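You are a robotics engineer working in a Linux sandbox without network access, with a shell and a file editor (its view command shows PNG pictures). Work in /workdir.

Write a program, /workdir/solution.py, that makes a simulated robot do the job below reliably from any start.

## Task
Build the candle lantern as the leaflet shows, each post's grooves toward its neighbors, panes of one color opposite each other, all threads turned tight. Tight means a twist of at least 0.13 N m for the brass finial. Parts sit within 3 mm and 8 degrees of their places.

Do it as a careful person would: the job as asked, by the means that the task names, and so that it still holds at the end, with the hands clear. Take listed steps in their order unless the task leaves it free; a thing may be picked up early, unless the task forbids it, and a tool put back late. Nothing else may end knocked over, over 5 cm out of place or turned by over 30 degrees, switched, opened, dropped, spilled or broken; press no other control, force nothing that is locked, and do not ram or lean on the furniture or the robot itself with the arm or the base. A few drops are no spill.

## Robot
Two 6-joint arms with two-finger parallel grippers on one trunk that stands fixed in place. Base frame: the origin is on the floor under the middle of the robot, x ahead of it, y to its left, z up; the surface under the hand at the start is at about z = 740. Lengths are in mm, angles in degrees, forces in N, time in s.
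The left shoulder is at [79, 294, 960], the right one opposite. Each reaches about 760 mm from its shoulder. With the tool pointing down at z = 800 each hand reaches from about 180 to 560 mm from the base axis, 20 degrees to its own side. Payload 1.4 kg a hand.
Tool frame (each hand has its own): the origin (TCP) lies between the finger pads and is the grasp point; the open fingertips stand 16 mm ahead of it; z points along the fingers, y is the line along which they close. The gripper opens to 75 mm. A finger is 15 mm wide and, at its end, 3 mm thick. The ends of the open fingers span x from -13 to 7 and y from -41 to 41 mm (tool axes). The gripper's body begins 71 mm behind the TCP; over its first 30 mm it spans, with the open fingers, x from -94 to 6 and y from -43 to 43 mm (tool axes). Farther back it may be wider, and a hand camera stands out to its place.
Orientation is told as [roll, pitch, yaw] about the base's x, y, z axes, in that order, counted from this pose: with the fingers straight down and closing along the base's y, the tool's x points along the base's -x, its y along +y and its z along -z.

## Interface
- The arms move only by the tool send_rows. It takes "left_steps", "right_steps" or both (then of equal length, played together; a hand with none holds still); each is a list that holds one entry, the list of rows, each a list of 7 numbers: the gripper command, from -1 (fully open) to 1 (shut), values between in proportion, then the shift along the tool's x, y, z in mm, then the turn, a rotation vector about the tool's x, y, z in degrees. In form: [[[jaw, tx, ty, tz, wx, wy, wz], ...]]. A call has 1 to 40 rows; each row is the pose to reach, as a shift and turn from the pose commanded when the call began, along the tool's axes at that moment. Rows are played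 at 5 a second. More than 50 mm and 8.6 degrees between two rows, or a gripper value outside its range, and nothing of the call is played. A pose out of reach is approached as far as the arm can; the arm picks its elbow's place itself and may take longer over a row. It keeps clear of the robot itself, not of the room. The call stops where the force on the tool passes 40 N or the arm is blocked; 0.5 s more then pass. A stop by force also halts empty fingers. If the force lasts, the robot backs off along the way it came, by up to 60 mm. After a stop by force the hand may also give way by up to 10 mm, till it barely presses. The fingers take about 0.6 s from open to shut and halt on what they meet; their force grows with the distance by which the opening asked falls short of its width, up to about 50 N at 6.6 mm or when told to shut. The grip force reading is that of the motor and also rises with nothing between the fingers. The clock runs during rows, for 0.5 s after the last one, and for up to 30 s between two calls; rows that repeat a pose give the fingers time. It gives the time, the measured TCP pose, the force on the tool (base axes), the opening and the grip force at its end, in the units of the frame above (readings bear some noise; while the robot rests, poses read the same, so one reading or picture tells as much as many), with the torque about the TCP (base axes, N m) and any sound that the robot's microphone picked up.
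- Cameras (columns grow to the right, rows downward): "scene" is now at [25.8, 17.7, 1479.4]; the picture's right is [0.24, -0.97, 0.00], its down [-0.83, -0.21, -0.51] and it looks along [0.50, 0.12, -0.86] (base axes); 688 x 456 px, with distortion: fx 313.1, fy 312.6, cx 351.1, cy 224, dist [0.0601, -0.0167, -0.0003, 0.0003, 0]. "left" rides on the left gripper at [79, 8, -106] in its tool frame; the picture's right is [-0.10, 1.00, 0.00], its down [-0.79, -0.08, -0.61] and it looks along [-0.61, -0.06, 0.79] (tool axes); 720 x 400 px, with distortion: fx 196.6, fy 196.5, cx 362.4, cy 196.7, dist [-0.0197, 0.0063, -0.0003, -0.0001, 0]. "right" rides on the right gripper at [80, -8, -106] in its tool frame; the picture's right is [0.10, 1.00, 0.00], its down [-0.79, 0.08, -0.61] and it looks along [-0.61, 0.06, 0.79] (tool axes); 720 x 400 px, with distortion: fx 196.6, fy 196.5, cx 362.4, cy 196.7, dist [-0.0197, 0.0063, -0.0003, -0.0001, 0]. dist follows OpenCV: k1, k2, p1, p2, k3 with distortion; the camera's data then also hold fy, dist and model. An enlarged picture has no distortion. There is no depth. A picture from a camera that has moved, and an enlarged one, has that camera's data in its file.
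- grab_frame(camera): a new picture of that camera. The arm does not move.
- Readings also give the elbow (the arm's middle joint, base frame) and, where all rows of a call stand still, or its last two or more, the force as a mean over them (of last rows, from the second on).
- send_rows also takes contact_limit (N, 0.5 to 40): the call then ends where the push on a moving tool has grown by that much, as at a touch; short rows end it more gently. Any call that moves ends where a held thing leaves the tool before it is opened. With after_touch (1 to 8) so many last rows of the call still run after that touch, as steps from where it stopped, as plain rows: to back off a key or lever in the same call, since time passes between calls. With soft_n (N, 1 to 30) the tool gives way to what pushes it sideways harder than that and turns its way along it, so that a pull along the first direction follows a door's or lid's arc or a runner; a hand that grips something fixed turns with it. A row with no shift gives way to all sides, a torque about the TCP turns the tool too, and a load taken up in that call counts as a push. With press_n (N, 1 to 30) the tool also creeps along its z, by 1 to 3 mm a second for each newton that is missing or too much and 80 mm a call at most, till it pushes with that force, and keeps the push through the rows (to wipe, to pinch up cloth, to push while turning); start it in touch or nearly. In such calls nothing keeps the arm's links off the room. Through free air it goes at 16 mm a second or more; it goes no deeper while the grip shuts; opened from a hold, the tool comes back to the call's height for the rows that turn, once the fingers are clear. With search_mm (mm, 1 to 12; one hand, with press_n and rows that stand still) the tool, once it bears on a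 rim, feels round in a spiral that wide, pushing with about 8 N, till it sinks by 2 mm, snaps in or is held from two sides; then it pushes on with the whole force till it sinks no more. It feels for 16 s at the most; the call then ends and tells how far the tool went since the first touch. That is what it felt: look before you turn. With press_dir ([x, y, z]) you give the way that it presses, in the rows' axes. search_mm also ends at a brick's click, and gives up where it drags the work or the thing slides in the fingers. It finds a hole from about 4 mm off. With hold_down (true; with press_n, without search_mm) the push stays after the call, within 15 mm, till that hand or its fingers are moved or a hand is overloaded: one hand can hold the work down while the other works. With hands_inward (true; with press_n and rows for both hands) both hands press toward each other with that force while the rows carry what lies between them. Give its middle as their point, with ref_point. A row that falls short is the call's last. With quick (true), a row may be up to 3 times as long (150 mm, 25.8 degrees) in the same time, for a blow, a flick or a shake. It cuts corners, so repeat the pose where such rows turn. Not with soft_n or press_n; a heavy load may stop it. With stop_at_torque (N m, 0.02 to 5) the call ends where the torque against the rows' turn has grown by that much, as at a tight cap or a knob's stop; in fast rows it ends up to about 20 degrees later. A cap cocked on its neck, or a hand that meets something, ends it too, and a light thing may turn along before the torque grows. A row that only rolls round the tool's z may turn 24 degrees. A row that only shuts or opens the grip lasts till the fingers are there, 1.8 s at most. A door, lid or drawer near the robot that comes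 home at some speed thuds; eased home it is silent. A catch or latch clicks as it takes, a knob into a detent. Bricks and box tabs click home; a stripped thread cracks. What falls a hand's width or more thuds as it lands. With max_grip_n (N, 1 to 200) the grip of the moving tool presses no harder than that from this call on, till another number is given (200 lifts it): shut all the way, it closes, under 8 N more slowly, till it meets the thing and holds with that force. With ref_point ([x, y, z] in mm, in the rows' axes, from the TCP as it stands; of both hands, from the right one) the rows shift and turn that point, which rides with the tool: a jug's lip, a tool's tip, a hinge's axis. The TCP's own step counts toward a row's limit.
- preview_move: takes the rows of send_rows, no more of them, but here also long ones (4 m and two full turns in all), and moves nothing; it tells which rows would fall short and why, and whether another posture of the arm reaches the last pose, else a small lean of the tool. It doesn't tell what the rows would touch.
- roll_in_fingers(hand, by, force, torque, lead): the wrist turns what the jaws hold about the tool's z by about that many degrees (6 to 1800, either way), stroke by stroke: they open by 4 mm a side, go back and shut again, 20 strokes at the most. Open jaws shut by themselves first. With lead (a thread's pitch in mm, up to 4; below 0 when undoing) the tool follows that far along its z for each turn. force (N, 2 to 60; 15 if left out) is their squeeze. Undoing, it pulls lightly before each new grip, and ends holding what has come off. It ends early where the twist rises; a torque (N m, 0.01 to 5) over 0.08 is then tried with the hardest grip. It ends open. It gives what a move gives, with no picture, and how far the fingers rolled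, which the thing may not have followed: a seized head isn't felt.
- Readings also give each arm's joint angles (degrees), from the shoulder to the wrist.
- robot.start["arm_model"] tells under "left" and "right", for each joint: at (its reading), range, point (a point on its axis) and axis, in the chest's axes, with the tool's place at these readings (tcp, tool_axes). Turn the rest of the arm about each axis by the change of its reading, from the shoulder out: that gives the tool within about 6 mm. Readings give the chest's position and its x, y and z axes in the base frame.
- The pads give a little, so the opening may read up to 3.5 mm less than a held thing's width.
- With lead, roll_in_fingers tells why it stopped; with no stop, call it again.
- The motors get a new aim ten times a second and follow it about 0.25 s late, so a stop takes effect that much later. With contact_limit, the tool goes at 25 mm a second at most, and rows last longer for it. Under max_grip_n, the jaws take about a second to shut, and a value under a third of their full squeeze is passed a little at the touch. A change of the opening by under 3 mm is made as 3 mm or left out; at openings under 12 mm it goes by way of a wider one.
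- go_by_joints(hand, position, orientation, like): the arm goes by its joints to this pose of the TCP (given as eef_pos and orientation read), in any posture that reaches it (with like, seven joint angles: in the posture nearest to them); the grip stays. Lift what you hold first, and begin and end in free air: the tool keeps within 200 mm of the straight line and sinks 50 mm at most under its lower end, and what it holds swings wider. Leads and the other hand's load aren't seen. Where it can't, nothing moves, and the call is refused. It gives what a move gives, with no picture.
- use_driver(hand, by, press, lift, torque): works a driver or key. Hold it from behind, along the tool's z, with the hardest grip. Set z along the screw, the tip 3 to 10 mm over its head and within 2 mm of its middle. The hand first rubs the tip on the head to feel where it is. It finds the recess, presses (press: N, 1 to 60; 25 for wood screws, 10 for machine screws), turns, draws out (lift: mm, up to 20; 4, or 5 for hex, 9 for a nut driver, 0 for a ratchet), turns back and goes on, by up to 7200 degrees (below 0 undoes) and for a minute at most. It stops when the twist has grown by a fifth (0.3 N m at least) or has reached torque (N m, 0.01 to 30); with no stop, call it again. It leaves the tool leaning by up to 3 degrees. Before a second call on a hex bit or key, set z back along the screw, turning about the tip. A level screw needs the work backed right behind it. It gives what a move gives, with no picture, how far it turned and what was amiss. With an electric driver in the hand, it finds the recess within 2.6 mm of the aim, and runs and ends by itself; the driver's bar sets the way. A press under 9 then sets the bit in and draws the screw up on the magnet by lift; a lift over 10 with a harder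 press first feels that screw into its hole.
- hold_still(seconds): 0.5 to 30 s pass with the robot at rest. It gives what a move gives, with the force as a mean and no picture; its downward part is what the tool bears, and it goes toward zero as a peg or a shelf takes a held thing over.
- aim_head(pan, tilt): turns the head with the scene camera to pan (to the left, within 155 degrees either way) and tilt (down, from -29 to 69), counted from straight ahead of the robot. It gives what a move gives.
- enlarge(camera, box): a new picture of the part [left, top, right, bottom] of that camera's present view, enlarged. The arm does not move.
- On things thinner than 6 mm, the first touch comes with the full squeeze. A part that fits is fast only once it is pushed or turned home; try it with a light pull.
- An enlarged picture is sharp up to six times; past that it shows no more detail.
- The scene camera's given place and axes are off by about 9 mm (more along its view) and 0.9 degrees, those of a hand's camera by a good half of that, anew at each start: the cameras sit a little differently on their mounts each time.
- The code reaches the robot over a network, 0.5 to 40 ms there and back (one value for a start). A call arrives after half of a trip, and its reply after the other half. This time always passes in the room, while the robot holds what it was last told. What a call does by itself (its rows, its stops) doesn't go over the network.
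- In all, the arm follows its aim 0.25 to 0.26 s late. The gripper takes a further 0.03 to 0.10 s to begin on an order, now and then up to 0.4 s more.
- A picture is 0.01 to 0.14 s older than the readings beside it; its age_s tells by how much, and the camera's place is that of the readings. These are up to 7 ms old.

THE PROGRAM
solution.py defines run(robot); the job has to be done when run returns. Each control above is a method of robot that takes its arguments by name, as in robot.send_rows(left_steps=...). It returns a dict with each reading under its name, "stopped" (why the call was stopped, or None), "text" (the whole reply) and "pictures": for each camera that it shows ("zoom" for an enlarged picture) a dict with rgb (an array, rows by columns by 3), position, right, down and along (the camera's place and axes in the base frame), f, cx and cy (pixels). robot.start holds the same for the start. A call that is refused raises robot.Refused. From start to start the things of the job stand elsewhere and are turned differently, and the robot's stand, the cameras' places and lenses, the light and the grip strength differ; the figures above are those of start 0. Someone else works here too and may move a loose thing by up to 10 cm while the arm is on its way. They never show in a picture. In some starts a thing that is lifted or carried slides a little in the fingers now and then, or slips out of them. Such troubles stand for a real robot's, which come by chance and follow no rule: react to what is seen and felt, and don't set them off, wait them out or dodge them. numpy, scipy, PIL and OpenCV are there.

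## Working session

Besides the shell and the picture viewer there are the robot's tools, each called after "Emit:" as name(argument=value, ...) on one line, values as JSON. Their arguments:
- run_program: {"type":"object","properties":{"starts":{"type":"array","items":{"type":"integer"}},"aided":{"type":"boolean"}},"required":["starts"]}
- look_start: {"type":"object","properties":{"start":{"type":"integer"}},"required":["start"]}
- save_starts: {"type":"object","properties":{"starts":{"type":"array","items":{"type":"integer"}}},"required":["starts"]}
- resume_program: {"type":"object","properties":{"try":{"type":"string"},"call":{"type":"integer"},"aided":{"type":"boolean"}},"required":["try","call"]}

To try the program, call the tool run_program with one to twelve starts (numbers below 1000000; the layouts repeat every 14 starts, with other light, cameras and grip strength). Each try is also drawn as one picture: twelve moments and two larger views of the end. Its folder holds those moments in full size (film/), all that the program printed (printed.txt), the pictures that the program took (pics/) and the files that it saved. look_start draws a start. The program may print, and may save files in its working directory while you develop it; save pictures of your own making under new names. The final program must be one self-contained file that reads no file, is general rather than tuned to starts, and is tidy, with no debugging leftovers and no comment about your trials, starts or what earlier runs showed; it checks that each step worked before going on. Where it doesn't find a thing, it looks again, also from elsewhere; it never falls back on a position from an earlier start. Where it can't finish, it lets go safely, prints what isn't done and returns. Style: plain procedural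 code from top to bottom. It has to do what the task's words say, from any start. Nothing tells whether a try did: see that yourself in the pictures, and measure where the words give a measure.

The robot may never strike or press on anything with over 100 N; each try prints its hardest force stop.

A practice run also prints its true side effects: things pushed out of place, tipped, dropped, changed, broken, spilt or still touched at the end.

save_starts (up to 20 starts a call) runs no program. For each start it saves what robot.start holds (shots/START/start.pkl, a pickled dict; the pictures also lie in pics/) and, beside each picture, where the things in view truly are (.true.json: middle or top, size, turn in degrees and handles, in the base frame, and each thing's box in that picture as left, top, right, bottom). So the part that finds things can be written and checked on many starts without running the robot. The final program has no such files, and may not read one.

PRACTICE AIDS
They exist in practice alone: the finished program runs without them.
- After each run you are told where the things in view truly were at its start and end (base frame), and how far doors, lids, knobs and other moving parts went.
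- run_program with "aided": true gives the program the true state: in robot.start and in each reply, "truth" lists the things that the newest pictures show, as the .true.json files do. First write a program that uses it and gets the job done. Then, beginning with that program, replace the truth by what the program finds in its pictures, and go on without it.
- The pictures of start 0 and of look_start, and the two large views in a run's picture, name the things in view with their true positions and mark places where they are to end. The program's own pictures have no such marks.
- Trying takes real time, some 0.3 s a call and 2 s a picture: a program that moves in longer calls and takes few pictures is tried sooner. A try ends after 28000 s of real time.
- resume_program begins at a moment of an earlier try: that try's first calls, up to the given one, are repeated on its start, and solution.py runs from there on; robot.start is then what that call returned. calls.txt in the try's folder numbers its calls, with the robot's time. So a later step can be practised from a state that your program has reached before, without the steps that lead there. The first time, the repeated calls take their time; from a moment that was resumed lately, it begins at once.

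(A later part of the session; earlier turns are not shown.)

```bash
cd /workdir/src; cat p8_act.py
```

```text
# ---------------------------------------------------------------- taking and placing

# How far a load may have slid in the fingers: across them, toward a finger and downward, and its turns about these ways.
SLIDE = np.array([1, .6, 3, 1, 2, 1])


def leeway(body, unsure):
    """How far a body may lie from where the model has it."""
    turn = 1e-3 if body.kind in ROUND else 1.5
    if lies_flat(body):
        return np.array([3, 1e-3, 3, 1e-3, 2, 1e-3])
    if body.fallen:
        return np.repeat((1.5, 2), 3)
    if body.parent is None:
        return on_table(3, turn)
    if body.parent.kind == 'rack':
        return np.array([1, .3, 1e-3, 1.5, .1, .2])
    return on_table(1, 2 * turn, 3, 1) if unsure else on_table(.3, turn, .3, .2)


def sound_height(pictures, post):
    """The long edges of a post fit at any height, so this tries whether its ends lie lower."""
    start, local, tries = where(post), post.local, []
    for drop in (0, 5, 10, 15):
        put(post, raised(start, -drop))
        support = fit(pictures, [post], {post.name: on_table(.3, .3, 2, .2)}, (3, 2, 1.2)).support[2]
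        tries.append((support, post.local) if drop else (support + .25, local))
    post.local = max(tries, key=lambda pair: pair[0])[1]


def flatten(hand, pane):
    """A pane lies flat between the pads: takes out of the model what it has beyond a degree and a millimetre."""
    T = inverse(hand_pose(hand)) @ where(pane)
    skew = np.cross(T[:3, 1] * np.sign(T[1, 1]), LEFT)
    T = pose(axes=about(unit(skew), max(np.degrees(length(skew)) - 1, 0))) @ T
    offset = T[:3, 3] @ T[:3, 1] * np.sign(T[1, 1])
    put(pane, hand_pose(hand) @ pose((np.clip(offset, -1, 1) - offset) * LEFT) @ T)


def look(hand, subject):
    """Fits the hands, the load and a thing on the table to new pictures of all cameras that face them."""
    arm, load = world.arms[hand], load_of(hand)
    settle(hand)
    check_hold(hand)
    if load and load.kind in PANES:
        flatten(hand, load)
    held, root = family(arm.body)[1:], subject and lineage(subject)[-1]
    fixed = family(root) if root else []
    points = corners_of(held + fixed)
    hands = [h for h in SIDE if h == hand or in_view(h, hand_pose(h), skin_points(held + fixed)).mean() > .08]
    pictures = [snap(h, points, 16) for h in hands] + [snap('scene', points, 6)]
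    freedom = {**{h + ' hand': np.repeat((1, .25), 3) for h in hands}, **{b.name: leeway(b, b is subject) for b in fixed}}
    if load:
        T = where(load)
        put(arm.grip, upright(hand_pose(hand)[:3, 3], bearing(hand_pose(hand)[:3, 1]) - 90))
        put(load, T)
        freedom[arm.grip.name] = SLIDE
    before = {name: world.bodies[name].local for name in freedom}
    for doubt in (1, 2.5, 4):
        if root and doubt > 1:
            search(pictures, fixed, root, leeway(root, True) * doubt, 5, 400)
            if subject is not root:
                search(pictures, [subject], subject, leeway(subject, True) * doubt / 2, 4, 300)
        if load:
            fit(pictures, fixed, freedom, (6, 4))
            search(pictures, held, arm.grip, SLIDE * doubt * (.5, .6, .9, .6, .8, .6), 5, 400)
        result = fit(pictures, fixed + held, freedom, (6, 4, 3, 2, 1.5, 1.2))
        missing = [b for b in (load, root, subject) if b and (result.share[b.name] < .5 if result.count[b.name] >= 12 else b is not root or b is subject)]
        if not missing:
            for h in hands:
                errors = world.arms[h].errors
                errors.root = hand_pose(h) @ inverse(before[h + ' hand']) @ errors.root
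            for post in [b for b in (load, subject) if b and b.kind == 'post' and not b.fallen]:
                sound_height(pictures, post)
            return pictures
        for name, local in before.items():
            world.bodies[name].local = local
    raise Trouble('the %s is not where it was' % missing[0].name, missing[0])


def grips(hand, body):
    """Whether the fingers stand as far apart as they do on this body."""
    width = HANDLING[body.kind].width
    return max(width - 4.2, 2.2) < world.arms[hand].opening


def check_hold(hand):
    """Notices a load that has left the fingers."""
    load = load_of(hand)
    if load and not grips(hand, load):
        lose(load)
        load.dropped = True
        raise Trouble('the %s slipped out of the fingers' % load.name)


def feel_way(hand, T, step, limit):
    """Moves the tool straight to T, or until something is in the way. Gives the distance that is left."""
    left = length(hand_pose(hand)[:3, 3] - T[:3, 3])
    while glide(hand, T, step, contact_limit=limit):
        check_hold(hand)
        before, left = left, length(hand_pose(hand)[:3, 3] - T[:3, 3])
        if before - left < 3 or left < 5:
            return left
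    return 0.


def slide_to(hand, T, step=15.):
    stopped = glide(hand, T, step)
    check_hold(hand)
    if stopped:
        raise Trouble('the %s arm was stopped: %s' % (hand, stopped))


def reach_down(hand, body, T, hover):
    """Lowers the open fingers from this height over the grasp T to either side of a body."""
    slide_to(hand, withdrawn(T, hover - 5))
    if feel_way(hand, withdrawn(T, 5), 5, 6) > 3 or feel_way(hand, T, 1.5, 4) > 3.5:
        raise Trouble('something is in the way of the fingers at the %s' % body.name, body)


def pinch(hand, body, force=None):
    set_jaws(hand, 0, 1, max_grip_n=force or HANDLING[body.kind].force)
    rest()
    if not grips(hand, body) or world.arms[hand].opening > HANDLING[body.kind].width + 2.5:
        raise Trouble('the fingers did not get the %s' % body.name, body)


def take(body, plan):
    """Grips a body. Gives the level to which the hand has to rise with it."""
    hand, body.local = plan.hand, body.local @ plan.twin
    pick = plan.grasp @ plan.skew
    hover = hover_height(body, where(body) @ pick, host_of(body))
    park(OTHER[hand])
    set_jaws(hand, plan.opening)
    travel(hand, joints_for(hand, withdrawn(where(body) @ pick, hover)))
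    pictures = look(hand, body)
    if body.kind == 'post' and body.last is not None and not body.fallen and face_grooves(pictures, body):
        raise Trouble('the %s faces another way' % body.name)
    reach_down(hand, body, where(body) @ pick, hover)
    pinch(hand, body)
    put(body, hand_pose(hand) @ plan.skew @ inverse(hand_pose(hand)) @ where(body))
    attach(body, world.arms[hand].grip)
    return aim_of(hand)[2, 3] + max(lift_height(body), hover)


def draw_out(hand, stand, height=40):
    """Sets the load upright and draws it out of the rack or the holder. If that comes along, both are set back."""
    load, place = load_of(hand), stand.local
    start = upright(spot(load), yaw_of(where(load))) @ grasp_of(hand)
    slide_to(hand, start, 3)
    slide_to(hand, raised(start, height), 6)
    rest()
    pictures, scores = [snap(camera, corners_of([stand]), 20) for camera in (hand, 'scene')], []
    for lift in (0, height):
        stand.local = raised(place, lift)
        scores.append(search(pictures, [stand], stand, on_table(2, 1, 1 + lift / 10, .2 + lift / 12), 5))
    stand.local = place
    say("draw_out", np.round(scores, 2).tolist())
    if scores[1] > scores[0]:
        if feel_way(hand, start, 3, 5) < 6:
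            release(hand, stand)
        raise Trouble('the %s came along with the %s' % (stand.name, load.name))


def release(hand, parent):
    body = load_of(hand)
    set_jaws(hand, HANDLING[body.kind].opening, 2)
    attach(body, parent)
    body.fallen, body.dropped = body.fallen and parent is None, False
    if parent is None and not body.fallen:
        body.local = upright((*spot(body)[:2], TABLE), yaw_of(where(body)))


def miss_of(body, parent, target):
    """How far a body lies from its target: shift and turn in the target's frame."""
    miss = inverse(in_room(parent, target)) @ where(body)
    return to_six(miss @ upright(yaw=-yaw_of(miss)) if body.kind in ROUND else miss)


def over(hand, goal, target, height):
    """The pose of the hand in which its load is this high over its target."""
    return raised(in_room(goal.parent, target), height) @ grasp_of(hand)


def line_up(hand, goal, target):
    """Brings the load to just above its place, until the pictures show it in line."""
    body = load_of(hand)
    for _ in range(4):
        slide_to(hand, over(hand, goal, target, max(miss_of(body, goal.parent, target)[2] - 1, goal.entry + 5)), 5)
        feel_way(hand, over(hand, goal, target, goal.entry + 5), 4, 4)
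        look(hand, goal.parent)
        if length(miss_of(body, goal.parent, target)[:2]) < 1:
            break


def lead_in(hand, goal, target, hover):
    """With the other hand watching, lines the load up with its place and feels it in."""
    body, path = load_of(hand), over(hand, goal, target, np.linspace(0, hover, 4))
    mouth = apply(raised(in_room(goal.parent, target), goal.entry - 20), prism(body.shape.box[:4, :2] * .5, 0, 50))
    watch(OTHER[hand], mouth, path[0, :3, 1], joints_for(hand, path))
    look(hand, goal.parent)
    if hover > goal.entry + 40:
        slide_to(hand, over(hand, goal, target, hover - 4), 5)
        feel_way(hand, over(hand, goal, target, goal.entry + 14), 8, 6)
        look(hand, goal.parent)
    for attempt in range(8):
        line_up(hand, goal, target)
        aside = pose(np.append(world.random.normal(0, .25 * min(attempt, 4), 2), 0))
        feel_way(hand, aside @ over(hand, goal, target, goal.entry + 2.5), 3, 3)
        feel_way(hand, aside @ over(hand, goal, target, max(goal.entry - 8, -1)), 1.5, 3)
        look(hand, goal.parent)
        miss = miss_of(body, goal.parent, target)
        if miss[2] < goal.entry - 2.2 and length(miss[:2]) < 3:
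            return
        slide_to(hand, raised(aim_of(hand), 6), 5)
    raise Trouble('the %s does not go in' % body.name)


def seat(hand, goal, target):
    """Lowers the load until it stands. Where it sticks on the way, it is eased and set straight."""
    body = load_of(hand)
    for _ in range(4):
        height = miss_of(body, goal.parent, target)[2]
        if height < 12 or feel_way(hand, over(hand, goal, target, 10), 5, 8) < 5 or goal.parent is None:
            feel_way(hand, over(hand, goal, target, -2.5), 1.5, 4)
            return
        slide_to(hand, raised(aim_of(hand), 3), 3)
        look(hand, goal.parent)
        slide_to(hand, over(hand, goal, target, miss_of(body, goal.parent, target)[2]), 3)
    raise Trouble('the %s sticks' % body.name)


def shift_directly(hand, goal, target):
    """Lifts the load a little, if at all, and moves it straight to its place."""
    start, grasp = where(load_of(hand)), grasp_of(hand)
    end = in_room(goal.parent, target)
    way = np.concatenate([between(start, raised(start, goal.entry), 3), raised(between(start, end, 8, 5), goal.entry)])
    stopped = play(hand, joints_for(hand, way @ grasp))
    check_hold(hand)
    if stopped:
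        raise Trouble('the %s arm was stopped: %s' % (hand, stopped))
    if goal.entry:
        look(hand, goal.parent)
        seat(hand, goal, target)


def carry(body, goal, plan):
    """Takes a body, unless it is in a hand already, brings it to its target and looks at the result."""
    hand, target, arm, stand = plan.hand, plan.target, world.arms[plan.hand], body.parent
    arm.goal, level = goal, 0
    if not holder_of(body):
        arm.tries, level = 0, take(body, plan)
    if stand and stand.kind in ('rack', 'holder'):
        draw_out(hand, stand)
    if goal.direct:
        shift_directly(hand, goal, target)
    else:
        slide_to(hand, raised(aim_of(hand), max(level - aim_of(hand)[2, 3], 0)), 6)
        hover = approach_height(body, in_room(goal.parent, target), grasp_of(hand), goal.parent)
        travel(hand, joints_for(hand, over(hand, goal, target, hover)))
        if goal.entry:
            lead_in(hand, goal, target, hover)
        seat(hand, goal, target)
    release(hand, goal.parent)
    slide_to(hand, withdrawn(aim_of(hand), hover_height(body, hand_pose(hand), goal.parent)), 10)
    if not body.fallen:
        look(hand, body)
        return
    lose(body)
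    if not inspect(body, body.last):
        raise Trouble('the %s is not where it was set down' % body.name)


def way_out(hand):
    """Joint angles that lift the hand straight up until it and its load are free, and whether the arm reaches so far."""
    load, heights = load_of(hand), np.arange(1, 220, 6.)
    least = max(lift_height(load) if load else 0, TABLE + 150 - hand_pose(hand)[2, 3])
    joints = joints_for(hand, raised(hand_pose(hand), heights))
    joints = joints[:np.append(slack(hand, joints) < -4, True).argmax()]
    if len(joints) == 0:
        return joints, True
    gaps = clearance(hand, joints, loaded_bulk(hand), surroundings(hand), 14)
    merits = np.minimum(gaps, 14) + np.minimum(heights[:len(joints)], least) / 10
    return joints[:merits.argmax() + 1], gaps[merits.argmax()] > 3


def back_out(hand):
    """Frees the hand. A load that it cannot lift clear is left where it is; that one is given back."""
    arm, load = world.arms[hand], load_of(hand)
    joints, free = way_out(hand)
    left = load if load and (arm.goal.direct or not free) else None
    if left:
        release(hand, arm.goal.parent)
        joints, _ = way_out(hand)
    elif not load and arm.jaw > .99:
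        set_jaws(hand, min(arm.opening + 16, 75), 2)
    if len(joints) > 1:
        play(hand, joints, contact_limit=15)
    return left


def regroup(suspect):
    """After trouble: frees and lifts the hands and looks over the table again."""
    for hand in SIDE:
        try:
            check_hold(hand)
        except Trouble as trouble:
            print(trouble)
        suspect = back_out(hand) or suspect
    resurvey(suspect)
```

```bash
cd /workdir/src; cat p2_shapes.py
```

```text
# ---------------------------------------------------------------- shapes
# A shape has convex solids (for hiding, colour and clearance) and the edges that show in pictures.

BALL = 52.
CORNERS = np.array([(1, 1), (-1, 1), (-1, -1), (1, -1)])
BASE_TOP, POCKET_FLOOR, RECESS_FLOOR, ROD_TOP, ROD_PITCH = 20., 15., 16., 159., 50.
POST_HEIGHT, PANE_HEIGHT, FRAME_HEIGHT, CUP_FLOOR = 124., 119., 10., 3.
HOLDER_TOP, RACK_FLOOR, RACK_TOP = 12., 8., 28.
SLOTS = (-67.5, -22.5, 22.5, 67.5)
PANES = ('pink pane', 'teal pane')
ROUND = ('cup', 'candle', 'finial')
QUARTERS = upright(yaw=np.arange(0., 360, 90))
PEG_SEATS = pose([(x, 0, HOLDER_TOP) for x in (-75, -25, 25, 75)])
SLOT_SEATS = pose([(0, y, RACK_FLOOR) for y in SLOTS])
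# The places of the parts in the lantern. A finial's is where it stands on its rod before it is turned.
SEATS = {'cup': pose([(0, 0, RECESS_FLOOR)]),
         'candle': pose([(0, 0, RECESS_FLOOR + CUP_FLOOR)]),
         'post': QUARTERS @ pose((-ROD_PITCH, -ROD_PITCH, POCKET_FLOOR)),
         'frame': pose([(0, 0, POCKET_FLOOR + POST_HEIGHT)]),
         'finial': QUARTERS @ pose((-ROD_PITCH, -ROD_PITCH, ROD_TOP - 4.5)),
         **dict.fromkeys(PANES, QUARTERS @ pose((0, ROD_PITCH, BASE_TOP)))}


def rectangle(half_x, half_y, x=0., y=0.):
    return CORNERS * (half_x, half_y) + (x, y)


def circle(radius, x=0., y=0., count=12):
    angle = np.arange(count) * 2 * np.pi / count
    return np.column_stack([x + radius * np.cos(angle), y + radius * np.sin(angle)])


def all_round(count):
    """Directions spread evenly over the sphere."""
    z, angle = np.linspace(-1, 1, count), 2.4 * np.arange(count)
    return np.column_stack([np.sqrt(1 - z ** 2) * np.cos(angle), np.sqrt(1 - z ** 2) * np.sin(angle), z])


def at_height(outline, z):
    return np.column_stack([outline, np.full(len(outline), z)])


def prism(outline, low, high):
    return np.vstack([at_height(outline, low), at_height(outline, high)])


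def rim(outline, z):
    points = at_height(outline, z)
    return list(zip(points, np.roll(points, -1, 0)))


def ring(radius, z, x=0., y=0.):
    return rim(circle(radius, x, y, int(16 + 4 * radius)), z)


def cage(outline, low, high, bevel=.4):
    low, high = low + bevel, high - bevel
    return rim(outline, low) + rim(outline, high) + list(zip(at_height(outline, low), at_height(outline, high)))


def line_points(lines, spacing=1.):
    """Points along lines, and the direction of the line at each."""
    points, ways = [np.zeros((0, 3))], [np.zeros((0, 3))]
    for start, end in np.array(lines, float):
        count = max(int(length(end - start) / spacing), 1)
        points.append(start + (end - start) * (np.arange(count)[:, None] + .5) / count)
        ways.append(np.tile((end - start) / length(end - start), (count, 1)))
    return np.vstack(points), np.vstack(ways)


def faces_of(corners):
    """The planes of a convex solid, as rows of normal and offset."""
    planes = ConvexHull(corners).equations
    return planes[np.unique(planes.round(4) + 0., axis=0, return_index=True)[1]]


def skin_of(corners, spacing=7.):
    """Points spread over a convex solid."""
    points = []
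    for a, b, c in corners[ConvexHull(corners).simplices]:
        count = int(np.ceil(max(length(a - b), length(b - c), length(c - a)) / spacing * 1.5))
        i, j = np.array([(i, j) for i in range(count + 1) for j in range(count + 1 - i)]).T / count
        points.append(a + i[:, None] * (b - a) + j[:, None] * (c - a))
    points = np.vstack(points)
    return points[np.unique((points // spacing).astype(int), axis=0, return_index=True)[1]]


def shape(colour, solids, lines=(), tubes=(), balls=()):
    """Tubes are upright, as x, y, low, high and radius; balls lie on the axis, as height and radius."""
    outer = [prism(circle(r, x, y), low, high) for x, y, low, high, r in tubes]
    outer += [all_round(12) * r + height * UP for height, r in balls]
    solids = [np.asarray(solid, float) for solid in solids] + outer
    corners = np.vstack(solids)
    low, high = corners.min(0), corners.max(0)
    skins = [skin_of(solid) for solid in solids]
    points, ways = line_points(lines) if len(lines) else (np.zeros((0, 3)),) * 2
    box = prism(rectangle(*(high - low)[:2] / 2, *(high + low)[:2] / 2), low[2], high[2])
    return Record(colour=colour, solids=solids, faces=[faces_of(solid) for solid in solids], skin=np.vstack(skins),
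                  paint=np.vstack(skins[:max(len(solids) - len(outer), 1)]), points=points, ways=ways, tubes=tubes,
                  balls=balls, box=box, middle=(low + high) / 2, radius=length(high - low) / 2)


def base_shape():
    lines = cage(rectangle(69.8, 69.8), 0, BASE_TOP) + ring(26.1, BASE_TOP - .4)
    for x, y in CORNERS * ROD_PITCH:
        lines += rim(rectangle(10.85, 10.85, x, y), BASE_TOP - .4) + ring(1.5, ROD_TOP - .2, x, y)
    rods = [(x, y, BASE_TOP, ROD_TOP - 1, 2.25) for x, y in CORNERS * ROD_PITCH]
    return shape('walnut', [prism(rectangle(70, 70), 0, BASE_TOP)], lines, rods)


def frame_shape():
    lines = cage(rectangle(70, 70), 0, FRAME_HEIGHT) + cage(rectangle(38.2, 38.2), 0, FRAME_HEIGHT)
    for x, y in CORNERS * ROD_PITCH:
        lines += ring(3.45, FRAME_HEIGHT - .4, x, y)
    bars = [rectangle(70, 16, 0, 54 * s) for s in (1, -1)] + [rectangle(16, 70, 54 * s, 0) for s in (1, -1)]
    return shape('walnut', [prism(bar, 0, FRAME_HEIGHT) for bar in bars], lines)


def post_shape():
    """The grooves are in the faces toward +x and +y."""
    g, d = 3., 4.5
    outline = np.array([(-10, -10), (10, -10), (10, -g), (d, -g), (d, g), (10, g), (10, 10), (g, 10), (g, d), (-g, d),
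                        (-g, 10), (-10, 10)])
    blocks = [rectangle((x + 10) / 2, (y + 10) / 2, (x - 10) / 2, (y - 10) / 2) for x, y in ((d, d), (10, -g), (-g, 10))]
    blocks.append(rectangle((10 - g) / 2, (10 - g) / 2, (10 + g) / 2, (10 + g) / 2))
    lines = cage(outline * .992, 0, POST_HEIGHT) + ring(2.8, POST_HEIGHT)
    return shape('pine', [prism(block, 0, POST_HEIGHT) for block in blocks], lines)


def block_shape(colour, blocks):
    return shape(colour, [prism(*block) for block in blocks], sum((cage(*block) for block in blocks), []))


def rack_shape():
    ridges = [(rectangle(55, 4.4, 0, y + 7.5 * s), RACK_FLOOR, RACK_TOP) for y in SLOTS for s in (1, -1)]
    return block_shape('pine', [(rectangle(55, 90), 0, RACK_FLOOR)] + ridges)


def leaflet_shape():
    """A leaning board; its origin lies under the dark square of its view from above."""
    def on_board(points):
        return apply(pose((-101, -26, 1), about([1, 0, 0], 54)), at_height(np.array(points, float), 0))

    lines = [((-203, v), (203, v)) for v in (7, 94, 181, 268)] + [((u, 94), (u, 268)) for u in (-101, 101)]
    lines += [((u, 7), (u, 268)) for u in (-203, 0, 203)]
    for corners in (rectangle(210, 148.5, 0, 148.5), rectangle(35, 34.5, 101, 44)):
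        lines += list(zip(corners, np.roll(corners, 1, 0)))
    board = on_board(rectangle(210, 148.5, 0, 148.5))
    form = shape('walnut', [np.vstack([board, board * (1, 1, 0)])], [on_board(line) for line in lines])
    form.paint = on_board(np.vstack([circle(radius, 101, 44, 24) for radius in (18, 24, 30)]))
    return form


@lru_cache
def hand_shape(side, opening):
    solids = [prism(rectangle(50, 43, -44), -90, -70), prism(circle(30, -44), -140, -90),
              prism(rectangle(14, 19, -81), -112, -90), prism(circle(50, -46), -200, -140),
              prism(rectangle(46, 9, 30, 5 * side), -132, -118), prism(rectangle(17, 14, 85, 8 * side), -141, -107)]
    for s in (1, -1):
        flip = np.array([1, s, 1])
        sections = [(16, -6, 5, 2.5), (-6, -20, 7, 5.5), (-40, -60, 8, 19), (-56, -94, 8, 24), (-71, -94, 8, 24)]
        slices = [at_height(np.array([(x, opening / 2 + y) for x in (low, high) for y in (0, thick)]), z) * flip
                  for z, low, high, thick in sections]
        solids += [np.vstack(slices[:2]), np.vstack(slices[1:3]), np.vstack(slices[2:])]
    solids.append(prism(rectangle(50, opening / 2 + 1, -44), -71, -61))
    return shape('grey', solids)


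SHAPES = {
    'base': base_shape(),
    'frame': frame_shape(),
    'post': post_shape(),
    'holder': block_shape('pine', [(rectangle(100, 28), 0, HOLDER_TOP)]),
    'rack': rack_shape(),
    'leaflet': leaflet_shape(),
    'pink pane': block_shape('pink', [(rectangle(44.5, 2.5), 0, PANE_HEIGHT)]),
    'teal pane': block_shape('teal', [(rectangle(44.5, 2.5), 0, PANE_HEIGHT)]),
    'cup': shape('brass', [], ring(24.7, .3) + ring(24.7, 18) + ring(22.4, 18), [(0, 0, 0, 18, 24.8)]),
    'candle': shape('ivory', [], ring(19.8, .3) + ring(19.7, 67.7), [(0, 0, 0, 68, 20)]),
    'finial': shape('brass', [], ring(10.6, .2) + ring(10.6, 12), [(0, 0, 0, 12, 10.7)], [(18.9, 6.3)]),
}
TOP_GRID = np.stack(np.meshgrid(*[np.linspace(-16, 16, 65)] * 2, POST_HEIGHT + .5, indexing='ij'), -1)[:, :, 0]


# ---------------------------------------------------------------- the model of the table
# A body lies at the pose "local" in its parent: on the table, in a holder, in the lantern or in a hand.

NOWHERE = pose((0, 0, -1e4))


def add_body(name, kind, local, parent=None):
    world.bodies[name] = Record(name=name, kind=kind, shape=SHAPES.get(kind), local=local, parent=parent,
                                last=None, hints=[], fallen=False, dropped=False, tight=False)
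    return world.bodies[name]


def where(body):
    return body.local if body.parent is None else where(body.parent) @ body.local


def put(body, T):
    body.local = T if body.parent is None else inverse(where(body.parent)) @ T


def attach(body, parent):
    T = where(body)
    body.parent = parent
    put(body, T)


def lineage(body):
    return [] if body is None else [body] + lineage(body.parent)


def family(root):
    """A body with all that it carries."""
    return [b for b in world.bodies.values() if b.shape and any(a is root for a in lineage(b))]


def things(*kinds):
    return [b for b in world.bodies.values() if b.kind in (kinds or SHAPES)]


def spot(body):
    return where(body)[:3, 3]


def found(body):
    return spot(body)[2] > 0


def lose(body):
    """Notes that a body has to be looked for."""
    if found(body):
        body.last, body.hints = where(body), []
    body.parent, body.local, body.fallen, body.tight = None, NOWHERE, False, False


def skin_points(bodies):
    return np.vstack([apply(where(b), b.shape.skin) for b in bodies] + [np.zeros((0, 3))])


def standing_but(ignore):
    return [b for b in standing() if not any(b is i for i in ignore)]


def standing():
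    """The things that are known to be on the table or on each other."""
    return [b for b in things() if found(b) and lineage(b)[-1].kind != 'hand']
```

```bash
cd /workdir/src; cat p7_plan.py
```

```text
# ---------------------------------------------------------------- planning a grip

def pinches(points, yaws, tilts, low):
    """Poses of the tool in a body's frame that pinch it at these points, with the fingertips no lower than low."""
    grasps = []
    for point in points:
        for tilt in tilts:
            slant = np.radians(abs(tilt))
            depth = np.clip(16 - (point[2] - low - 5.5 * np.sin(slant)) / np.cos(slant), 3, 14)
            grasps.append(tool(point, np.asarray(yaws, float), tilt) @ pose((0, 0, -depth)))
    return np.concatenate(grasps)


def four_ways(grasps):
    return np.concatenate([upright(yaw=yaw) @ grasps for yaw in range(0, 360, 90)])


def handling(grasps, width, opening, force, tilt):
    return Record(grasps=grasps, width=width, opening=opening, force=force, tilt=tilt)


ALL_ROUND = np.arange(0, 360, 15.)
HANDLING = {
    'base': handling(four_ways(pinches([(ROD_PITCH, ROD_PITCH, 118)], (135, -45), range(-20, 50, 10), 0)), 4.5, 30, 200, 15),
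    'rack': handling(pinches([(x, y, 21) for x in (-46, 0, 46) for y in SLOTS], (0, 180), (*range(-10, 55, 10), 55), 11), 24, 38, 200, 30),
    'cup': handling(pinches([(0, 0, 13)], ALL_ROUND, range(0, 55, 5), 6.5), 49.6, 64, 20, 20),
    'candle': handling(pinches([(0, 0, 54)], ALL_ROUND, range(0, 65, 10), 0), 40, 56, 20, 20),
    'post': handling(pinches([(0, 0, POST_HEIGHT - 13)], (0, 90, 180, 270), range(-15, 70, 5), 0), 20, 34, 35, 20),
    'frame': handling(four_ways(pinches([(x, 54, 7) for x in (-15, 0, 15)], (0, 180), range(-10, 55, 10), 2), ), 32, 48, 45, 10),
    'finial': handling(pinches([(0, 0, 7.5)], ALL_ROUND, range(0, 55, 5), 2), 21.4, 38, 20, 15),
}
for kind in PANES:
    HANDLING[kind] = handling(pinches([(x, 0, PANE_HEIGHT - 12) for x in (-18, 0, 18)], (0, 180), range(-30, 65, 5), 0), 5, 24, 35, 15)


def grips_all_round(points, yaws, tilts):
    """Poses of the tool in a body's frame that pinch it at these points, with the ends of the fingers or deeper."""
    return np.concatenate([tool(point, yaw, np.asarray(tilts, float)) @ pose((0, 0, -depth))
                           for point in points for yaw in yaws for depth in (8, 12)])


def righting(grasps, twins, leans):
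    """How a fallen part may be gripped, which turns of it look alike, and at which leans it may be set down."""
    return Record(grasps=grasps, twins=np.array(twins), leans=np.array(leans, float))


ANY_TURN = upright(yaw=ALL_ROUND)
RIGHTING = {
    'cup': righting(grips_all_round([(0, 0, 8), (0, 0, 11)], [0], range(-180, 180, 5)), ANY_TURN, (20, 40, 90)),
    'candle': righting(grips_all_round([(0, 0, z) for z in (20, 34, 52)], [0], range(-180, 180, 10)), ANY_TURN, (12, 90)),
    'finial': righting(grips_all_round([(0, 0, 6), (0, 0, 8.5)], [0], range(-180, 180, 5)), ANY_TURN, (15, 30, 90)),
    'post': righting(grips_all_round([(0, 0, z) for z in (70, 90, 110)], range(0, 360, 90), range(-100, 101, 10)), [pose(), FLIPS['post']], (90,)),
    'frame': righting(grips_all_round([(x, 54, 5) for x in (-20, 0, 20)], (0, 180), range(-60, 61, 10)), [*QUARTERS, *QUARTERS @ FLIPS['frame']], (20,)),
}
for kind in PANES:
    RIGHTING[kind] = righting(pinches([(x, 0, PANE_HEIGHT - z) for z in (12, 4) for x in range(-32, 33, 16)], (0, 180), range(-60, 71, 10), 0),
                              [pose(), FLIPS[kind]], ())
ENTRY = {'cup': BASE_TOP - RECESS_FLOOR, 'candle': 18 - CUP_FLOOR, 'post': ROD_TOP - POCKET_FLOOR, 'finial': 4.5,
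         'frame': ROD_TOP - POCKET_FLOOR - POST_HEIGHT, **dict.fromkeys(PANES, PANE_HEIGHT)}


def targets(parent, poses, entry=0., costs=0., direct=False):
    """Poses in a parent, one of which a body is to take.

    It has to be lowered the last entry mm. Direct: it is not carried there, but lifted by entry and moved straight.
    """
    poses = np.asarray(poses)
    return Record(parent=parent, poses=poses.reshape(-1, 4, 4), entry=entry, costs=(np.zeros(poses.shape[:-2]) + costs).ravel(), direct=direct)


def in_room(parent, local):
    return local if parent is None else where(parent) @ local


def holder_of(body):
    return next((hand for hand in SIDE if load_of(hand) is body), None)


def grasp_of(hand):
    return inverse(where(load_of(hand))) @ hand_pose(hand)


def host_of(body):
    """What a body sits in, or the base if it has fallen on that."""
    base = world.bodies['base']
    on_base = body.fallen and np.abs(middle_of(body.kind, inverse(where(base)) @ where(body))[:2]).max() < 70
    return base if on_base else body.parent


def top_of(parent):
    return corners_of(family(lineage(parent)[-1]))[:, 2].max() if parent else TABLE


def hover_height(body, T, parent):
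    """How far over the grasp T the open hand is clear of a body and of what it stands in."""
    own = 20 if body.fallen else body.shape.box[:, 2].max() - HANDLING[body.kind].grasps[:, 2, 3].min()
    return np.maximum(top_of(parent) - T[..., 2, 3], own) + 30


def approach_height(body, T, grasp, parent):
    """How far over its place T a carried body, and the open hand after it, are clear of all that belongs to the parent."""
    return np.maximum(top_of(parent) - T[..., 2, 3] + 14, hover_height(body, T @ grasp, parent))


def lift_height(body):
    """How far a body has to rise until it is free."""
    own, others = skin_points([body]), skin_points(standing_but(family(body)))
    near = others[cKDTree(own[:, :2]).query(others[:, :2], distance_upper_bound=9)[0] < 9]
    return max(near[:, 2].max(initial=0) - own[:, 2].min() + 12, 36)


def withdrawn(T, distance):
    """The tool moved back from T as nearly upward as the fingers allow, which is square to the line on which they close."""
    slope = T[..., 2, 1:2]
    return pose(np.asarray(distance, float)[..., None] * unit(UP - slope * T[..., :3, 1] - slope ** 2 * T[..., :3, 2])) @ T


def column(T, height):
    """Poses on the tool's way from T back by this distance."""
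    return withdrawn(T[..., None, :, :], np.asarray(height, float)[..., None] * np.array([0, .1, .25, .45, .7, 1]))


def strain(hand, paths):
    """A cost for paths that come near the arm's limits, infinite beyond them."""
    least = slack(hand, joints_for(hand, paths)).min(-1)
    return np.where(least > 4, (np.maximum(24 - least, 0) / 12) ** 2, np.inf)


def over_table(mover, T):
    return (T[..., 2, :3] @ mover.corners.T).min(-1) + T[..., 2, 3] > TABLE + 1


def choose(body, goal):
    """The best hand, grasp and target for a body; None if there is no way.

    A fallen part that is hard to get at may be taken with the fingers barely open, or askew.
    """
    if lies_flat(body):
        return None
    how = HANDLING[body.kind]
    plan = best_grip(body, goal, how.opening, 0)
    if body.fallen and not holder_of(body):
        plan = plan or best_grip(body, goal, how.width + 9, 0)
        for skew in (1, 1.5, 2):
            plan = plan or best_grip(body, goal, how.opening, skew)
    return plan


def best_grip(body, goal, opening, skew):
    held, how, start = holder_of(body), HANDLING[body.kind], where(body)
    ends, best = in_room(goal.parent, goal.poses), None
    twins, grasps = pose()[None], grasp_of(held)[None] if held else how.grasps
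    if body.fallen and not held:
        twins, grasps = RIGHTING[body.kind].twins, RIGHTING[body.kind].grasps
    skews = from_six(world.random.uniform(-skew, skew, (len(twins), len(grasps), 6)) * (0, 2, 0, 12, 0, 15))
    picks, lift = start @ twins[:, None] @ grasps @ skews, 0 if goal.direct else lift_height(body)
    hovers = hover_height(body, picks, None if held else host_of(body))

    def drop_paths(grasp, ends):
        if not goal.direct:
            return column(ends @ grasp, approach_height(body, ends, grasp, goal.parent))
        ways = start @ from_six(to_six(inverse(start) @ ends)[:, None] * np.linspace(0, 1, 7)[:, None])
        return np.concatenate([column(ends @ grasp, hover_height(body, ends @ grasp, goal.parent)), raised(ways, goal.entry) @ grasp], 1)

    for hand in [held] if held else SIDE:
        mover, known = hand_bulk(hand, opening), {}
        before, after = surroundings(hand, [], []), surroundings(hand, family(body), [])

        def tightness(path, around):
            key = (path[[0, -1]].round(2) + 0.).tobytes()
            if key not in known:
                gap = clearance(hand, joints_for(hand, path), mover, around, 12).min()
                known[key] = (12 - gap) ** 2 / 40 if gap > 1 else np.inf
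            return known[key]

        pick_costs = np.abs(180 - lean_of(picks) - how.tilt) / 40 + (body.kind in PANES) * np.maximum(grasps[:, 2, 3] - 110, 0) / 8
        if not held:
            free, skin = over_table(mover, picks), thin(hand_shape(SIDE[hand], round(opening)).skin, 150)
            free[free] = piecewise(lambda T: before.tree.query(apply(T, skin), distance_upper_bound=3)[0].min(-1), picks[free], 500) > 2
            paths = np.concatenate([column(picks[free], hovers[free]), raised(picks[free], np.maximum(hovers[free], lift))[:, None]], 1)
            pick_costs[free] += strain(hand, paths)
            pick_costs[~free] = np.inf
        drop_costs = np.full((len(grasps), len(ends)), np.inf)
        for g in np.flatnonzero(np.isfinite(pick_costs).any(0)):
            free = over_table(mover, ends @ grasps[g])
            if free.any():
                drop_costs[g, free] = strain(hand, drop_paths(grasps[g], ends[free])) + goal.costs[free]
        least = pick_costs + drop_costs.min(1, initial=np.inf)
        for t, g in zip(*np.unravel_index(np.argsort(least, axis=None), least.shape)):
            if least[t, g] >= (best.cost if best else np.inf) or len(known) > 1500:
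                break
            pick_cost = pick_costs[t, g] + (0 if held else tightness(column(picks[t, g], hovers[t, g]), before))
            for k in np.argsort(drop_costs[g])[:60 if held else 16]:
                limit = best.cost if best else np.inf
                if pick_cost + drop_costs[g, k] >= limit:
                    break
                cost = pick_cost + drop_costs[g, k] + tightness(drop_paths(grasps[g], ends[[k]])[0], after)
                if cost < limit:
                    best = Record(hand=hand, twin=twins[t], grasp=grasps[g], skew=skews[t, g], opening=opening,
                                  target=goal.poses[k], cost=cost)
    return best
```

```bash
cd /workdir/src; cat x_dev.py; cat rs.sh seg.sh tr.sh e_drop.py fake.py
```

```text
# ---- dev hooks
import pickle, time, os
cv2.setNumThreads(1)
np.set_printoptions(precision=1, suppress=True, linewidth=200)
LOG = []; STATES = {}; DEV = Record(calls=0, t0=time.time(), pics=[], out=None)
def say(*a):
    if DEV.out: DEV.out.write('%4d %4.0fs ' % (DEV.calls, world.reply['clock']) + ' '.join(map(str, a)) + '\n'); DEV.out.flush()
def state():
    return pickle.dumps(dict(bodies={n: (b.kind, b.local, b.parent and b.parent.name, {k: v for k, v in vars(b).items() if k not in ('hints', 'name', 'kind', 'local', 'parent', 'shape')}) for n, b in world.bodies.items()},
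        arms={h: {k: (vars(v) if k == 'errors' else v) for k, v in vars(a).items() if k not in ('body', 'grip')} for h, a in world.arms.items()},
        lenses={c: vars(l) for c, l in world.lenses.items()}, reply={a: v for a, v in world.reply.items() if a not in ('pictures', 'text', 'truth')},
        rest={k: v for k, v in vars(world).items() if k not in ('bodies', 'arms', 'lenses', 'reply', 'robot', 'last', 'note', 'truth')}))
def restore(s):
    s = pickle.loads(s); world.bodies = {}; vars(world).update(s['rest']); world.reply = s['reply']; world.lenses = {c: Record(**l) for c, l in s['lenses'].items()}
    for n, (k, T, p, x) in s['bodies'].items(): vars(add_body(n, k, T)).update(x)
    for n, (k, T, p, x) in s['bodies'].items(): world.bodies[n].parent = p and world.bodies[p]
    world.arms = {h: Record(**dict(a, errors=Record(**a['errors'])), body=world.bodies[h + ' hand'], grip=world.bodies[h + ' grip']) for h, a in s['arms'].items()}
    note_readings()
_command = command
def command(name, **k):
    r = _command(name, **k); DEV.calls += 1
    if DEV.calls > getattr(DEV, 'last_call', 1e9): raise KeyError('enough')
    if 'truth' in r:
        fresh = r['truth']; world.truth = fresh + [t for t in getattr(world, 'truth', []) if DEV.calls - t.get('call', 0) < 6 and all(t['centre'] != u['centre'] for u in fresh)]
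        for t in fresh: t['call'] = DEV.calls
    if name == 'enlarge':
        p = r['pictures']['zoom']; DEV.pics.append(dict({a: p[a] for a in ('f', 'cx', 'cy', 'position', 'right', 'down', 'along')}, cam=k['camera'], rgb=cv2.imencode('.jpg', p['rgb'], [1, 93])[1]))
    else:
        snd = [l for l in r['text'].splitlines() if not l.startswith(('left_', 'right_', 'clock', 'chest', 'head', 'stopped')) and 'joints allow' not in l]
        if r['stopped'] or snd: say('   STOP', (r['stopped'] or '').split('(')[0][8:] + 'touch' if 'as was asked' in (r['stopped'] or '') else r['stopped'], snd or '', *[world.arms[h].force for h in SIDE if h + '_steps' in k])
    return r
def traced(name, before=None, after=None, keep=False):
    f = globals()[name]
    def g(*a, **k):
        if before: say(name, *before(*a, **k))
        st, n, calls = keep and state(), len(DEV.pics), DEV.calls
        try:
            r = f(*a, **k)
            if after: say('  ' + name, *after(r, *a, **k))
            return r
        except Trouble as t:
            say('  ' + name, 'TROUBLE', t); raise
        finally:
            if keep: LOG.append(dict(f=name, call=calls, args=[getattr(x, 'name', x if isinstance(x, str) else None) for x in a], state=st, pics=DEV.pics[n:], after=state()))
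    globals()[name] = g
def dev_look(r, hand, subject):
    res = DEV.fit; arm = world.arms[hand]; load = load_of(hand); o = [hand[0], 'n%d' % len(r)]
    for b in {id(x): x for x in (load, subject and lineage(subject)[-1], subject) if x}.values(): o.append('%s %.2f/%d' % (b.name, res.share.get(b.name, -1), res.count.get(b.name, -1)))
    o += ['drift %.1f/%.1f' % tuple(length(to_six(inverse(tool_at0(hand)) @ hand_pose(hand)).reshape(2, 3))), 'off %.1f' % length(read_pose(hand)[:3, 3] - arm.aim[:3, 3])]
    if load: o += ['slide', to_six(arm.grip.local)]
    if load and getattr(DEV, 'goal', None): o += ['miss', miss_of(load, DEV.goal[0].parent, DEV.goal[1])]
    elif subject: o += ['at', to_six(subject.local)]
    return o
_fit = fit
def fit(*a, **k):
    r = _fit(*a, **k)
    if not getattr(DEV, 'quiet', 0): DEV.fit = r
    return r
_sound_height = sound_height
def sound_height(*a, **k):
    DEV.quiet = 1
    try: return _sound_height(*a, **k)
    finally: DEV.quiet = 0
def tool_at0(hand): return arm_errors(hand, world.arms[hand].errors.values).root @ chain(hand, world.arms[hand].joints)[0]
def dev_carry(body, goal, plan):
    DEV.goal = (goal, plan.target); STATES[DEV.calls] = state()
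    return body.name, plan.hand, 'tilt %.0f cost %.1f' % (np.degrees(np.arccos(np.clip(-plan.grasp[2, 2], -1, 1))), plan.cost), 'to', to_six(plan.target), 'real %d' % (time.time() - DEV.t0)
def dev_start():
    DEV.out = open('trace.txt', 'w')
    traced('look', None, dev_look, True); traced('carry', dev_carry); traced('regroup', lambda s: (s and s.name, STATES.__setitem__(DEV.calls, state()) or ''))
    traced('find', None, lambda r, p, b: (b.name, spot(b), '%.2f' % DEV.fit.overall)); traced('watch', None, lambda r, h, p, a, q=None, ignore=(): (h, 'dist %.0f along %.2f' % (length(spot(world.bodies[h]) - p.mean(0)), abs(a @ (spot(world.bodies[h]) - p.mean(0))) / length(spot(world.bodies[h]) - p.mean(0))))); traced('resurvey', None, None, True)
    traced('feel_way', None, lambda r, h, T, s, l: ('left %.1f' % r, world.arms[h].force)); traced('take', None, lambda r, b, p: ('width', world.arms[p.hand].opening))
    traced('calibrate', None, lambda r, h: (world.arms[h].errors.values,)); traced('travel'); traced('felt_twist', None, lambda r, h, n: ('%.2f' % r, 'grip', world.reply[h + '_finger_force'])); traced('screw_down', lambda f: (f.name, STATES.__setitem__(DEV.calls, state()) or '')); traced('seek_from_above', lambda l: ([b.name for b in l],)); hunt_hooks()
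    traced('persist', lambda step, *a: (step.__name__, STATES.__setitem__(DEV.calls, state()) or ''))
    for n, a in globals().get('MORE', {}).items(): traced(n, *a)
TRUTH = {}
def pack(p): return dict(cam=p.camera.name, f=p.f, cx=p.centre[0], cy=p.centre[1], rgb=cv2.imencode('.jpg', np.clip(p.rgb, 0, 255).astype(np.uint8), [1, 93])[1])
def true_near(body):
    key = {'candle': 'pillar', 'post': 'grooved', 'finial': 'finial'}.get(body.kind, body.kind)
    c = [t for t in getattr(world, 'truth', []) if key in t['name'] and 'holder' not in t['name'] and (key != 'cup' or 'pillar' not in t['name'])]
    m = middle_of(body.kind, where(body)) if found(body) else None
    c = [t for t in c if t['tilt'] > 4] or c if m is None else sorted(c, key=lambda t: length(m - t['centre']))[:1]
    return [(t['centre'], t['yaw'], t['tilt']) for t in c]
def hunt_hooks():
    global recognise, find_lost, likeliest
    r0, f0, l0 = recognise, find_lost, likeliest
    def likeliest(pictures, body, *a):
        DEV.guesses = g = l0(pictures, body, *a)
        say('   likeliest', body.name, len(pictures), g.scores.round(2).tolist(), *[np.append(middle_of(body.kind, T), lean_of(T)).round() for T in g.poses[:3]]); return g
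    def recognise(pictures, body, T, least):
        e = dict(f='recognise', call=DEV.calls, body=body.name, T=T, state=state(), pics=[pack(p) for p in pictures], truth=getattr(world, 'truth', None)); LOG.append(e)
        r = r0(pictures, body, T, least); e['after'] = state()
        say('  recognise', body.name, r, *([middle_of(body.kind, where(body)), 'lean %.0f' % lean_of(where(body)), 'fallen' * int(body.fallen), body.parent and body.parent.name, 'score %.2f' % DEV.guesses.score(where(body))] if r else []), 'TRUE', true_near(body)); return r
    def find_lost(picture, lost):
        LOG.append(dict(f='find_lost', call=DEV.calls, lost=[b.name for b in lost], state=state(), pics=[pack(picture)], truth=getattr(world, 'truth', None)))
        say('  find_lost', picture.camera.name, [(b.name, true_near(b)) for b in lost if not found(b)]); f0(picture, lost)
def dump():
    STATES[DEV.calls] = state()
    pickle.dump(dict(log=LOG, states=STATES), open('log.pkl', 'wb')); import resource; say('END real %d cpu %d MB %d' % (time.time() - DEV.t0, time.process_time(), resource.getrusage(0).ru_maxrss // 1024))
_astray = astray
def astray(hand, aim, give):
    r = _astray(hand, aim, give)
    if r: say('   ASTRAY', to_six(inverse(aim) @ read_pose(hand)), solve_joints(hand, aim), world.arms[hand].readings, [l for l in world.reply['text'].splitlines() if not l.startswith(('left_', 'right_', 'clock', 'chest', 'head'))])
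    return r
_run = run
def run(robot):
    dev_start()
    try: _run(robot)
    except Exception as e:
        import traceback; say('CRASH', traceback.format_exc()); print('CRASH', repr(e)[:200])
    finally: dump()
def from_truth(t):
    g = lambda n: [x for x in t if n in x['name']]
    at = lambda x, z=0: upright([x['centre'][0], x['centre'][1], TABLE + z], x['yaw'])
    for n in ('base', 'frame', 'cup', 'pillar'):
        for x in g(n): add_body(n.replace('pillar', 'candle'), n.replace('pillar', 'candle'), at(x))
    for i, x in enumerate(g('finial')): add_body('finial %d' % i, 'finial', at(x))
    for n, par, z in (('grooved', 'holder', 12), ('pane', 'rack', 8)):
        if not g(n): continue
        p = add_body(par, par, upright([*np.mean([x['centre'] for x in g(n)], 0)[:2], TABLE], g(n)[0]['yaw']))
        for i, x in enumerate(g(n)):
            k = 'post' if n == 'grooved' else x['name']
            b = add_body('%s %d' % (k, i), k, at(x, z)); attach(b, p)
            if z == 8: y = min(SLOTS, key=lambda y: abs(y - b.local[1, 3])); b.local = pose((0, y, 8), about([1, 0, 0], -2.2 * np.sign(b.local[1, 3] - y)))
def draw(picture, bodies=None, scale=1, pixels=4):
    im = cv2.resize(np.clip(picture.rgb, 0, 255).astype(np.uint8), None, fx=scale, fy=scale, interpolation=cv2.INTER_CUBIC); faces = blockers(picture)
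    for b in bodies or things():
        seen, n = edges_in(picture, b, faces, pixels)
        for x, y in np.round((project(picture, seen) + .5) * scale - .5).astype(int): im[y, x] = (0, 255, 255) if 'teal' not in b.kind else (255, 0, 0)
    return im
def shot(name, points, cams=('left', 'right', 'scene'), pad=16):
    for c in cams:
        if c == 'scene' or in_view(c, hand_pose(c), points).any():
            cv2.imwrite('shot_%s_%s.jpg' % (name, c), draw(snap(c, points, pad), standing())[..., ::-1])
def truth_of(key): return [(t['centre'], t['yaw'], t['tilt']) for t in getattr(world, 'truth', []) if key in t['name']]
def pl(b): return np.append(middle_of(b.kind, where(b)), [np.degrees(np.angle(as_numbers(where(b))[1] ** 2)) / 2, lean_of(where(b))]) if found(b) else None
MORE = dict(push=(lambda b, p, m: (b.name, p.hand, 'cost %.1f' % p.cost, pl(b), '->', middle_of(b.kind, m @ where(b)), 'turn %.0f' % yaw_of(m), STATES.__setitem__(DEV.calls, state()) or ''), lambda r, b, p, m: (pl(b), true_near(b))),
            tip_up=(lambda p, q: (q.hand, 'cost %.1f' % q.cost, misfit(q, *as_numbers(where(p))), STATES.__setitem__(DEV.calls, state()) or ''), lambda r, p, q: (pl(p), true_near(p))),
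            touch_down=(None, lambda r, *a: ('%.1f' % r,)), nudge=(lambda b: (b.name, pl(b)), lambda r, b: (r,)))
# rs.sh run start call [exp.py] : build a solution.py that resumes from a logged state
cat > /tmp/e_resume.py <<P
def begin(robot):
    d = pickle.load(open('/workdir/runs/$(printf %03d $1)_start$2/log.pkl', 'rb')); world.robot = robot
    restore(d['states'].get($3) or [e for e in d['log'] if e['call'] == $3][0]['state']); DEV.calls = $3
    for a in world.arms.values():
        for k, v in dict(goal=None, tries=0).items(): vars(a).setdefault(k, v)
def prepare(): pass
P
[ -n "$4" ] && cat $4 >> /tmp/e_resume.py
sh mk.sh /tmp/e_resume.py
# seg.sh run start from to [width]
grep -vE "feel_way|^ *[0-9]+ +[0-9]+s travel|  watch|STOP in row.*touch" /workdir/runs/$(printf %03d $((10#$1)))_start$2/trace.txt | sed 's/  */ /g; s/\.0\b//g' | awk -v a=$3 -v b=$4 '$1+0>=a && $1+0<=b && $1 ~ /^[0-9]+$/' | cut -c1-${5:-200}
# tr.sh run start... : short trace
r=$1; shift
for s in "$@"; do echo "== $s"; grep -E "DROP|TROUBLE|  push|  tip_up|  nudge|recognise|carry [a-z]+ ?[a-z0-9]* ?[0-9]? (left|right)|END|GAVE|seek|ASTRAY|CRASH|STOP [^i]*(force|blocked)" /workdir/runs/${r}_start$s/trace.txt | grep -v "carry TROUBLE\|travel TROUBLE.*slipped\|take TROUBLE.*not where\|KeyError" | python3 -c "
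import sys,re
last=None
for l in sys.stdin:
    l=re.sub(r' +',' ',l.rstrip()); l=re.sub(r'\.0\b','',l); l=re.sub(r'(\d)\.\d*(?=[ \]])',r'\1',l) if 'carry' in l else l; l=re.sub(r' real \d+$','',l)
    k=re.sub(r'[\d.]+','',l.split('TRUE')[0])+l.split('TRUE')[-1][:30]*('TRUE' in l)
    if k!=last: print(l[:150])
    last=k
"; done
# practice: let go of loads at random moments
DROP = Record(at=None, rng=None, limit=5200, count=0, most=4, chance={'cup': .1, 'candle': .1, 'post': .1, 'pink pane': .3, 'teal pane': .3, 'frame': .3, 'finial': .2})
_play = play
def play(hand, joints, give=10., **options):
    load = load_of(hand)
    if load and DROP.at is not None and not np.isnan(joints).any():
        n, DROP.at = DROP.at, DROP.at - len(joints)
        if n < len(joints):
            if n > 0 and _play(hand, joints[:n], give, **options): return 'stopped'
            DROP.at = None; say('DROP', load.name, spot(load)); set_jaws(hand, HANDLING[load.kind].width + 9, 2); set_jaws(hand, 0, 1); rest(); return 'the held thing left the tool'
    return _play(hand, joints, give, **options)
_take = take
def take(body, plan):
    DROP.at = None; r = _take(body, plan)
    if DROP.count < DROP.most and DROP.rng.uniform() < DROP.chance.get(body.kind, 0) and body.last is None and not world.arms[plan.hand].goal.direct:
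        DROP.count += 1; DROP.at = int(DROP.rng.uniform(6, 34))
    return r
_persist = persist
def persist(step, *a):
    try: _persist(step, *a)
    except Trouble as t: say('GAVE UP', t); raise
_regroup = regroup
def regroup(s):
    if time.time() - DEV.t0 > DROP.limit: raise KeyError('time')
    _regroup(s)
_carry = carry
def carry(*a):
    if time.time() - DEV.t0 > DROP.limit: raise KeyError('time')
    _carry(*a)
_begin = begin
def begin(robot):
    _begin(robot); seed = int(abs(sum(robot.start['left_eef_pos']) + 3 * sum(robot.start['right_eef_pos'])) * 10); DROP.rng = np.random.default_rng(seed)
    STEPS.pop()
import pickle, json, glob
def lib(extra=''):
    src = ''.join(open(f).read() for f in sorted(glob.glob('/workdir/src/p[0-9]*.py'))) + open('/workdir/src/x_dev.py').read() + extra
    open('/tmp/lib.py', 'w').write(src); return compile(src, '/tmp/lib.py', 'exec')
class Fake:
    "kinematic stand-in for the robot"
    class Refused(Exception): pass
    def __init__(s, n, g):
        s.g = g; s.start = pickle.load(open(f'/workdir/shots/{n}/start.pkl', 'rb')); s.r = {k: v for k, v in s.start.items() if k != 'pictures'}
        s.start['truth'] = json.load(open(f'/workdir/shots/{n}/pics/000_scene.true.json'))['things']; s.rows = 0
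    def send_rows(s, **k):
        g = s.g; np = g['np']
        for h in ('left', 'right'):
            if h + '_steps' in k:
                rows = np.array(k[h + '_steps'][0]); s.rows += len(rows); P = g['from_six'](np.vstack([np.zeros(6), rows[:, 1:]])); d = g['to_six'](g['inverse'](P[:-1]) @ P[1:])
                m = 3 if k.get('quick') else 1
                assert g['length'](d[:, :3]).max() < 50 * m and g['length'](d[:, 3:]).max() < 8.6 * m
                T = g['world'].arms[h].aim @ P[-1]
                s.r[h + '_eef_pos'] = T[:3, 3].tolist(); s.r[h + '_orientation'] = g['Rotation'].from_matrix(T[:3, :3] @ g['FINGERS_DOWN']).as_euler('xyz', degrees=True).tolist()
                s.r[h + '_grip_width'] = (1 - rows[-1, 0]) * 37.5 if rows[-1, 0] < 1 else getattr(s, 'grip', 0); s.r['clock'] += .5 + .2 * len(rows)
        return dict(s.r, stopped=None)
import sys; sys.path.insert(0, '/workdir/dev')
from vw import sheet
import cv2, numpy as np
np.set_printoptions(precision=2, suppress=True, linewidth=170)
def load(run, start):
    d = pickle.load(open(f'/workdir/runs/{run:03d}_start{start}/log.pkl', 'rb'))
    for p in d['log']: p['rgb'] = cv2.imdecode(p['rgb'], 1)
    return d
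class Rec:
    def __init__(s, d): s.start = d['start']
class Crop:
    "serves scene enlargements from logged 6x tiles"
    class Refused(Exception): pass
    def __init__(s, d, g):
        s.g = g; L = d['log']; s.T = [p for p in L if p['tag'] == 'tile']; s.r = dict(L[0]['r']); s.start = dict(d['start'], **s.r); s.full = L[0]; s.n = 0
        s.truth = max([p['truth'] for p in L[:25]], key=len)
    def aim_head(s, **k): return s.r
    hold_still = aim_head
    def enlarge(s, camera, box):
        s.n += 1; lens = s.g['world'].lenses[camera]; u = (np.reshape(box, (2, 2)) - lens.centre) / lens.f; u = np.array([[u[i, 0], u[j, 1]] for i in (0, 1) for j in (0, 1)])
        u = u / (1 + lens.k1 * (u ** 2).sum(1, keepdims=True) * .9); lo, hi = u.min(0), u.max(0); f = min(np.array([688, 452]) / (hi - lo)); c = np.array([344, 226]) - (lo + hi) / 2 * f
        im = np.zeros((452, 688, 3), np.uint8)
        for t in [s.full] + s.T:
            k = f / t['f']; src = cv2.GaussianBlur(t['rgb'], (0, 0), .35 / k) if k < .7 else t['rgb']
            cv2.warpAffine(src, np.array([[k, 0, c[0] - k * t['cx']], [0, k, c[1] - k * t['cy']]]), (688, 452), im, borderMode=cv2.BORDER_TRANSPARENT)
        return dict(pictures=dict(zoom=dict(s.full, rgb=im, f=f, cx=c[0], cy=c[1])))
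```

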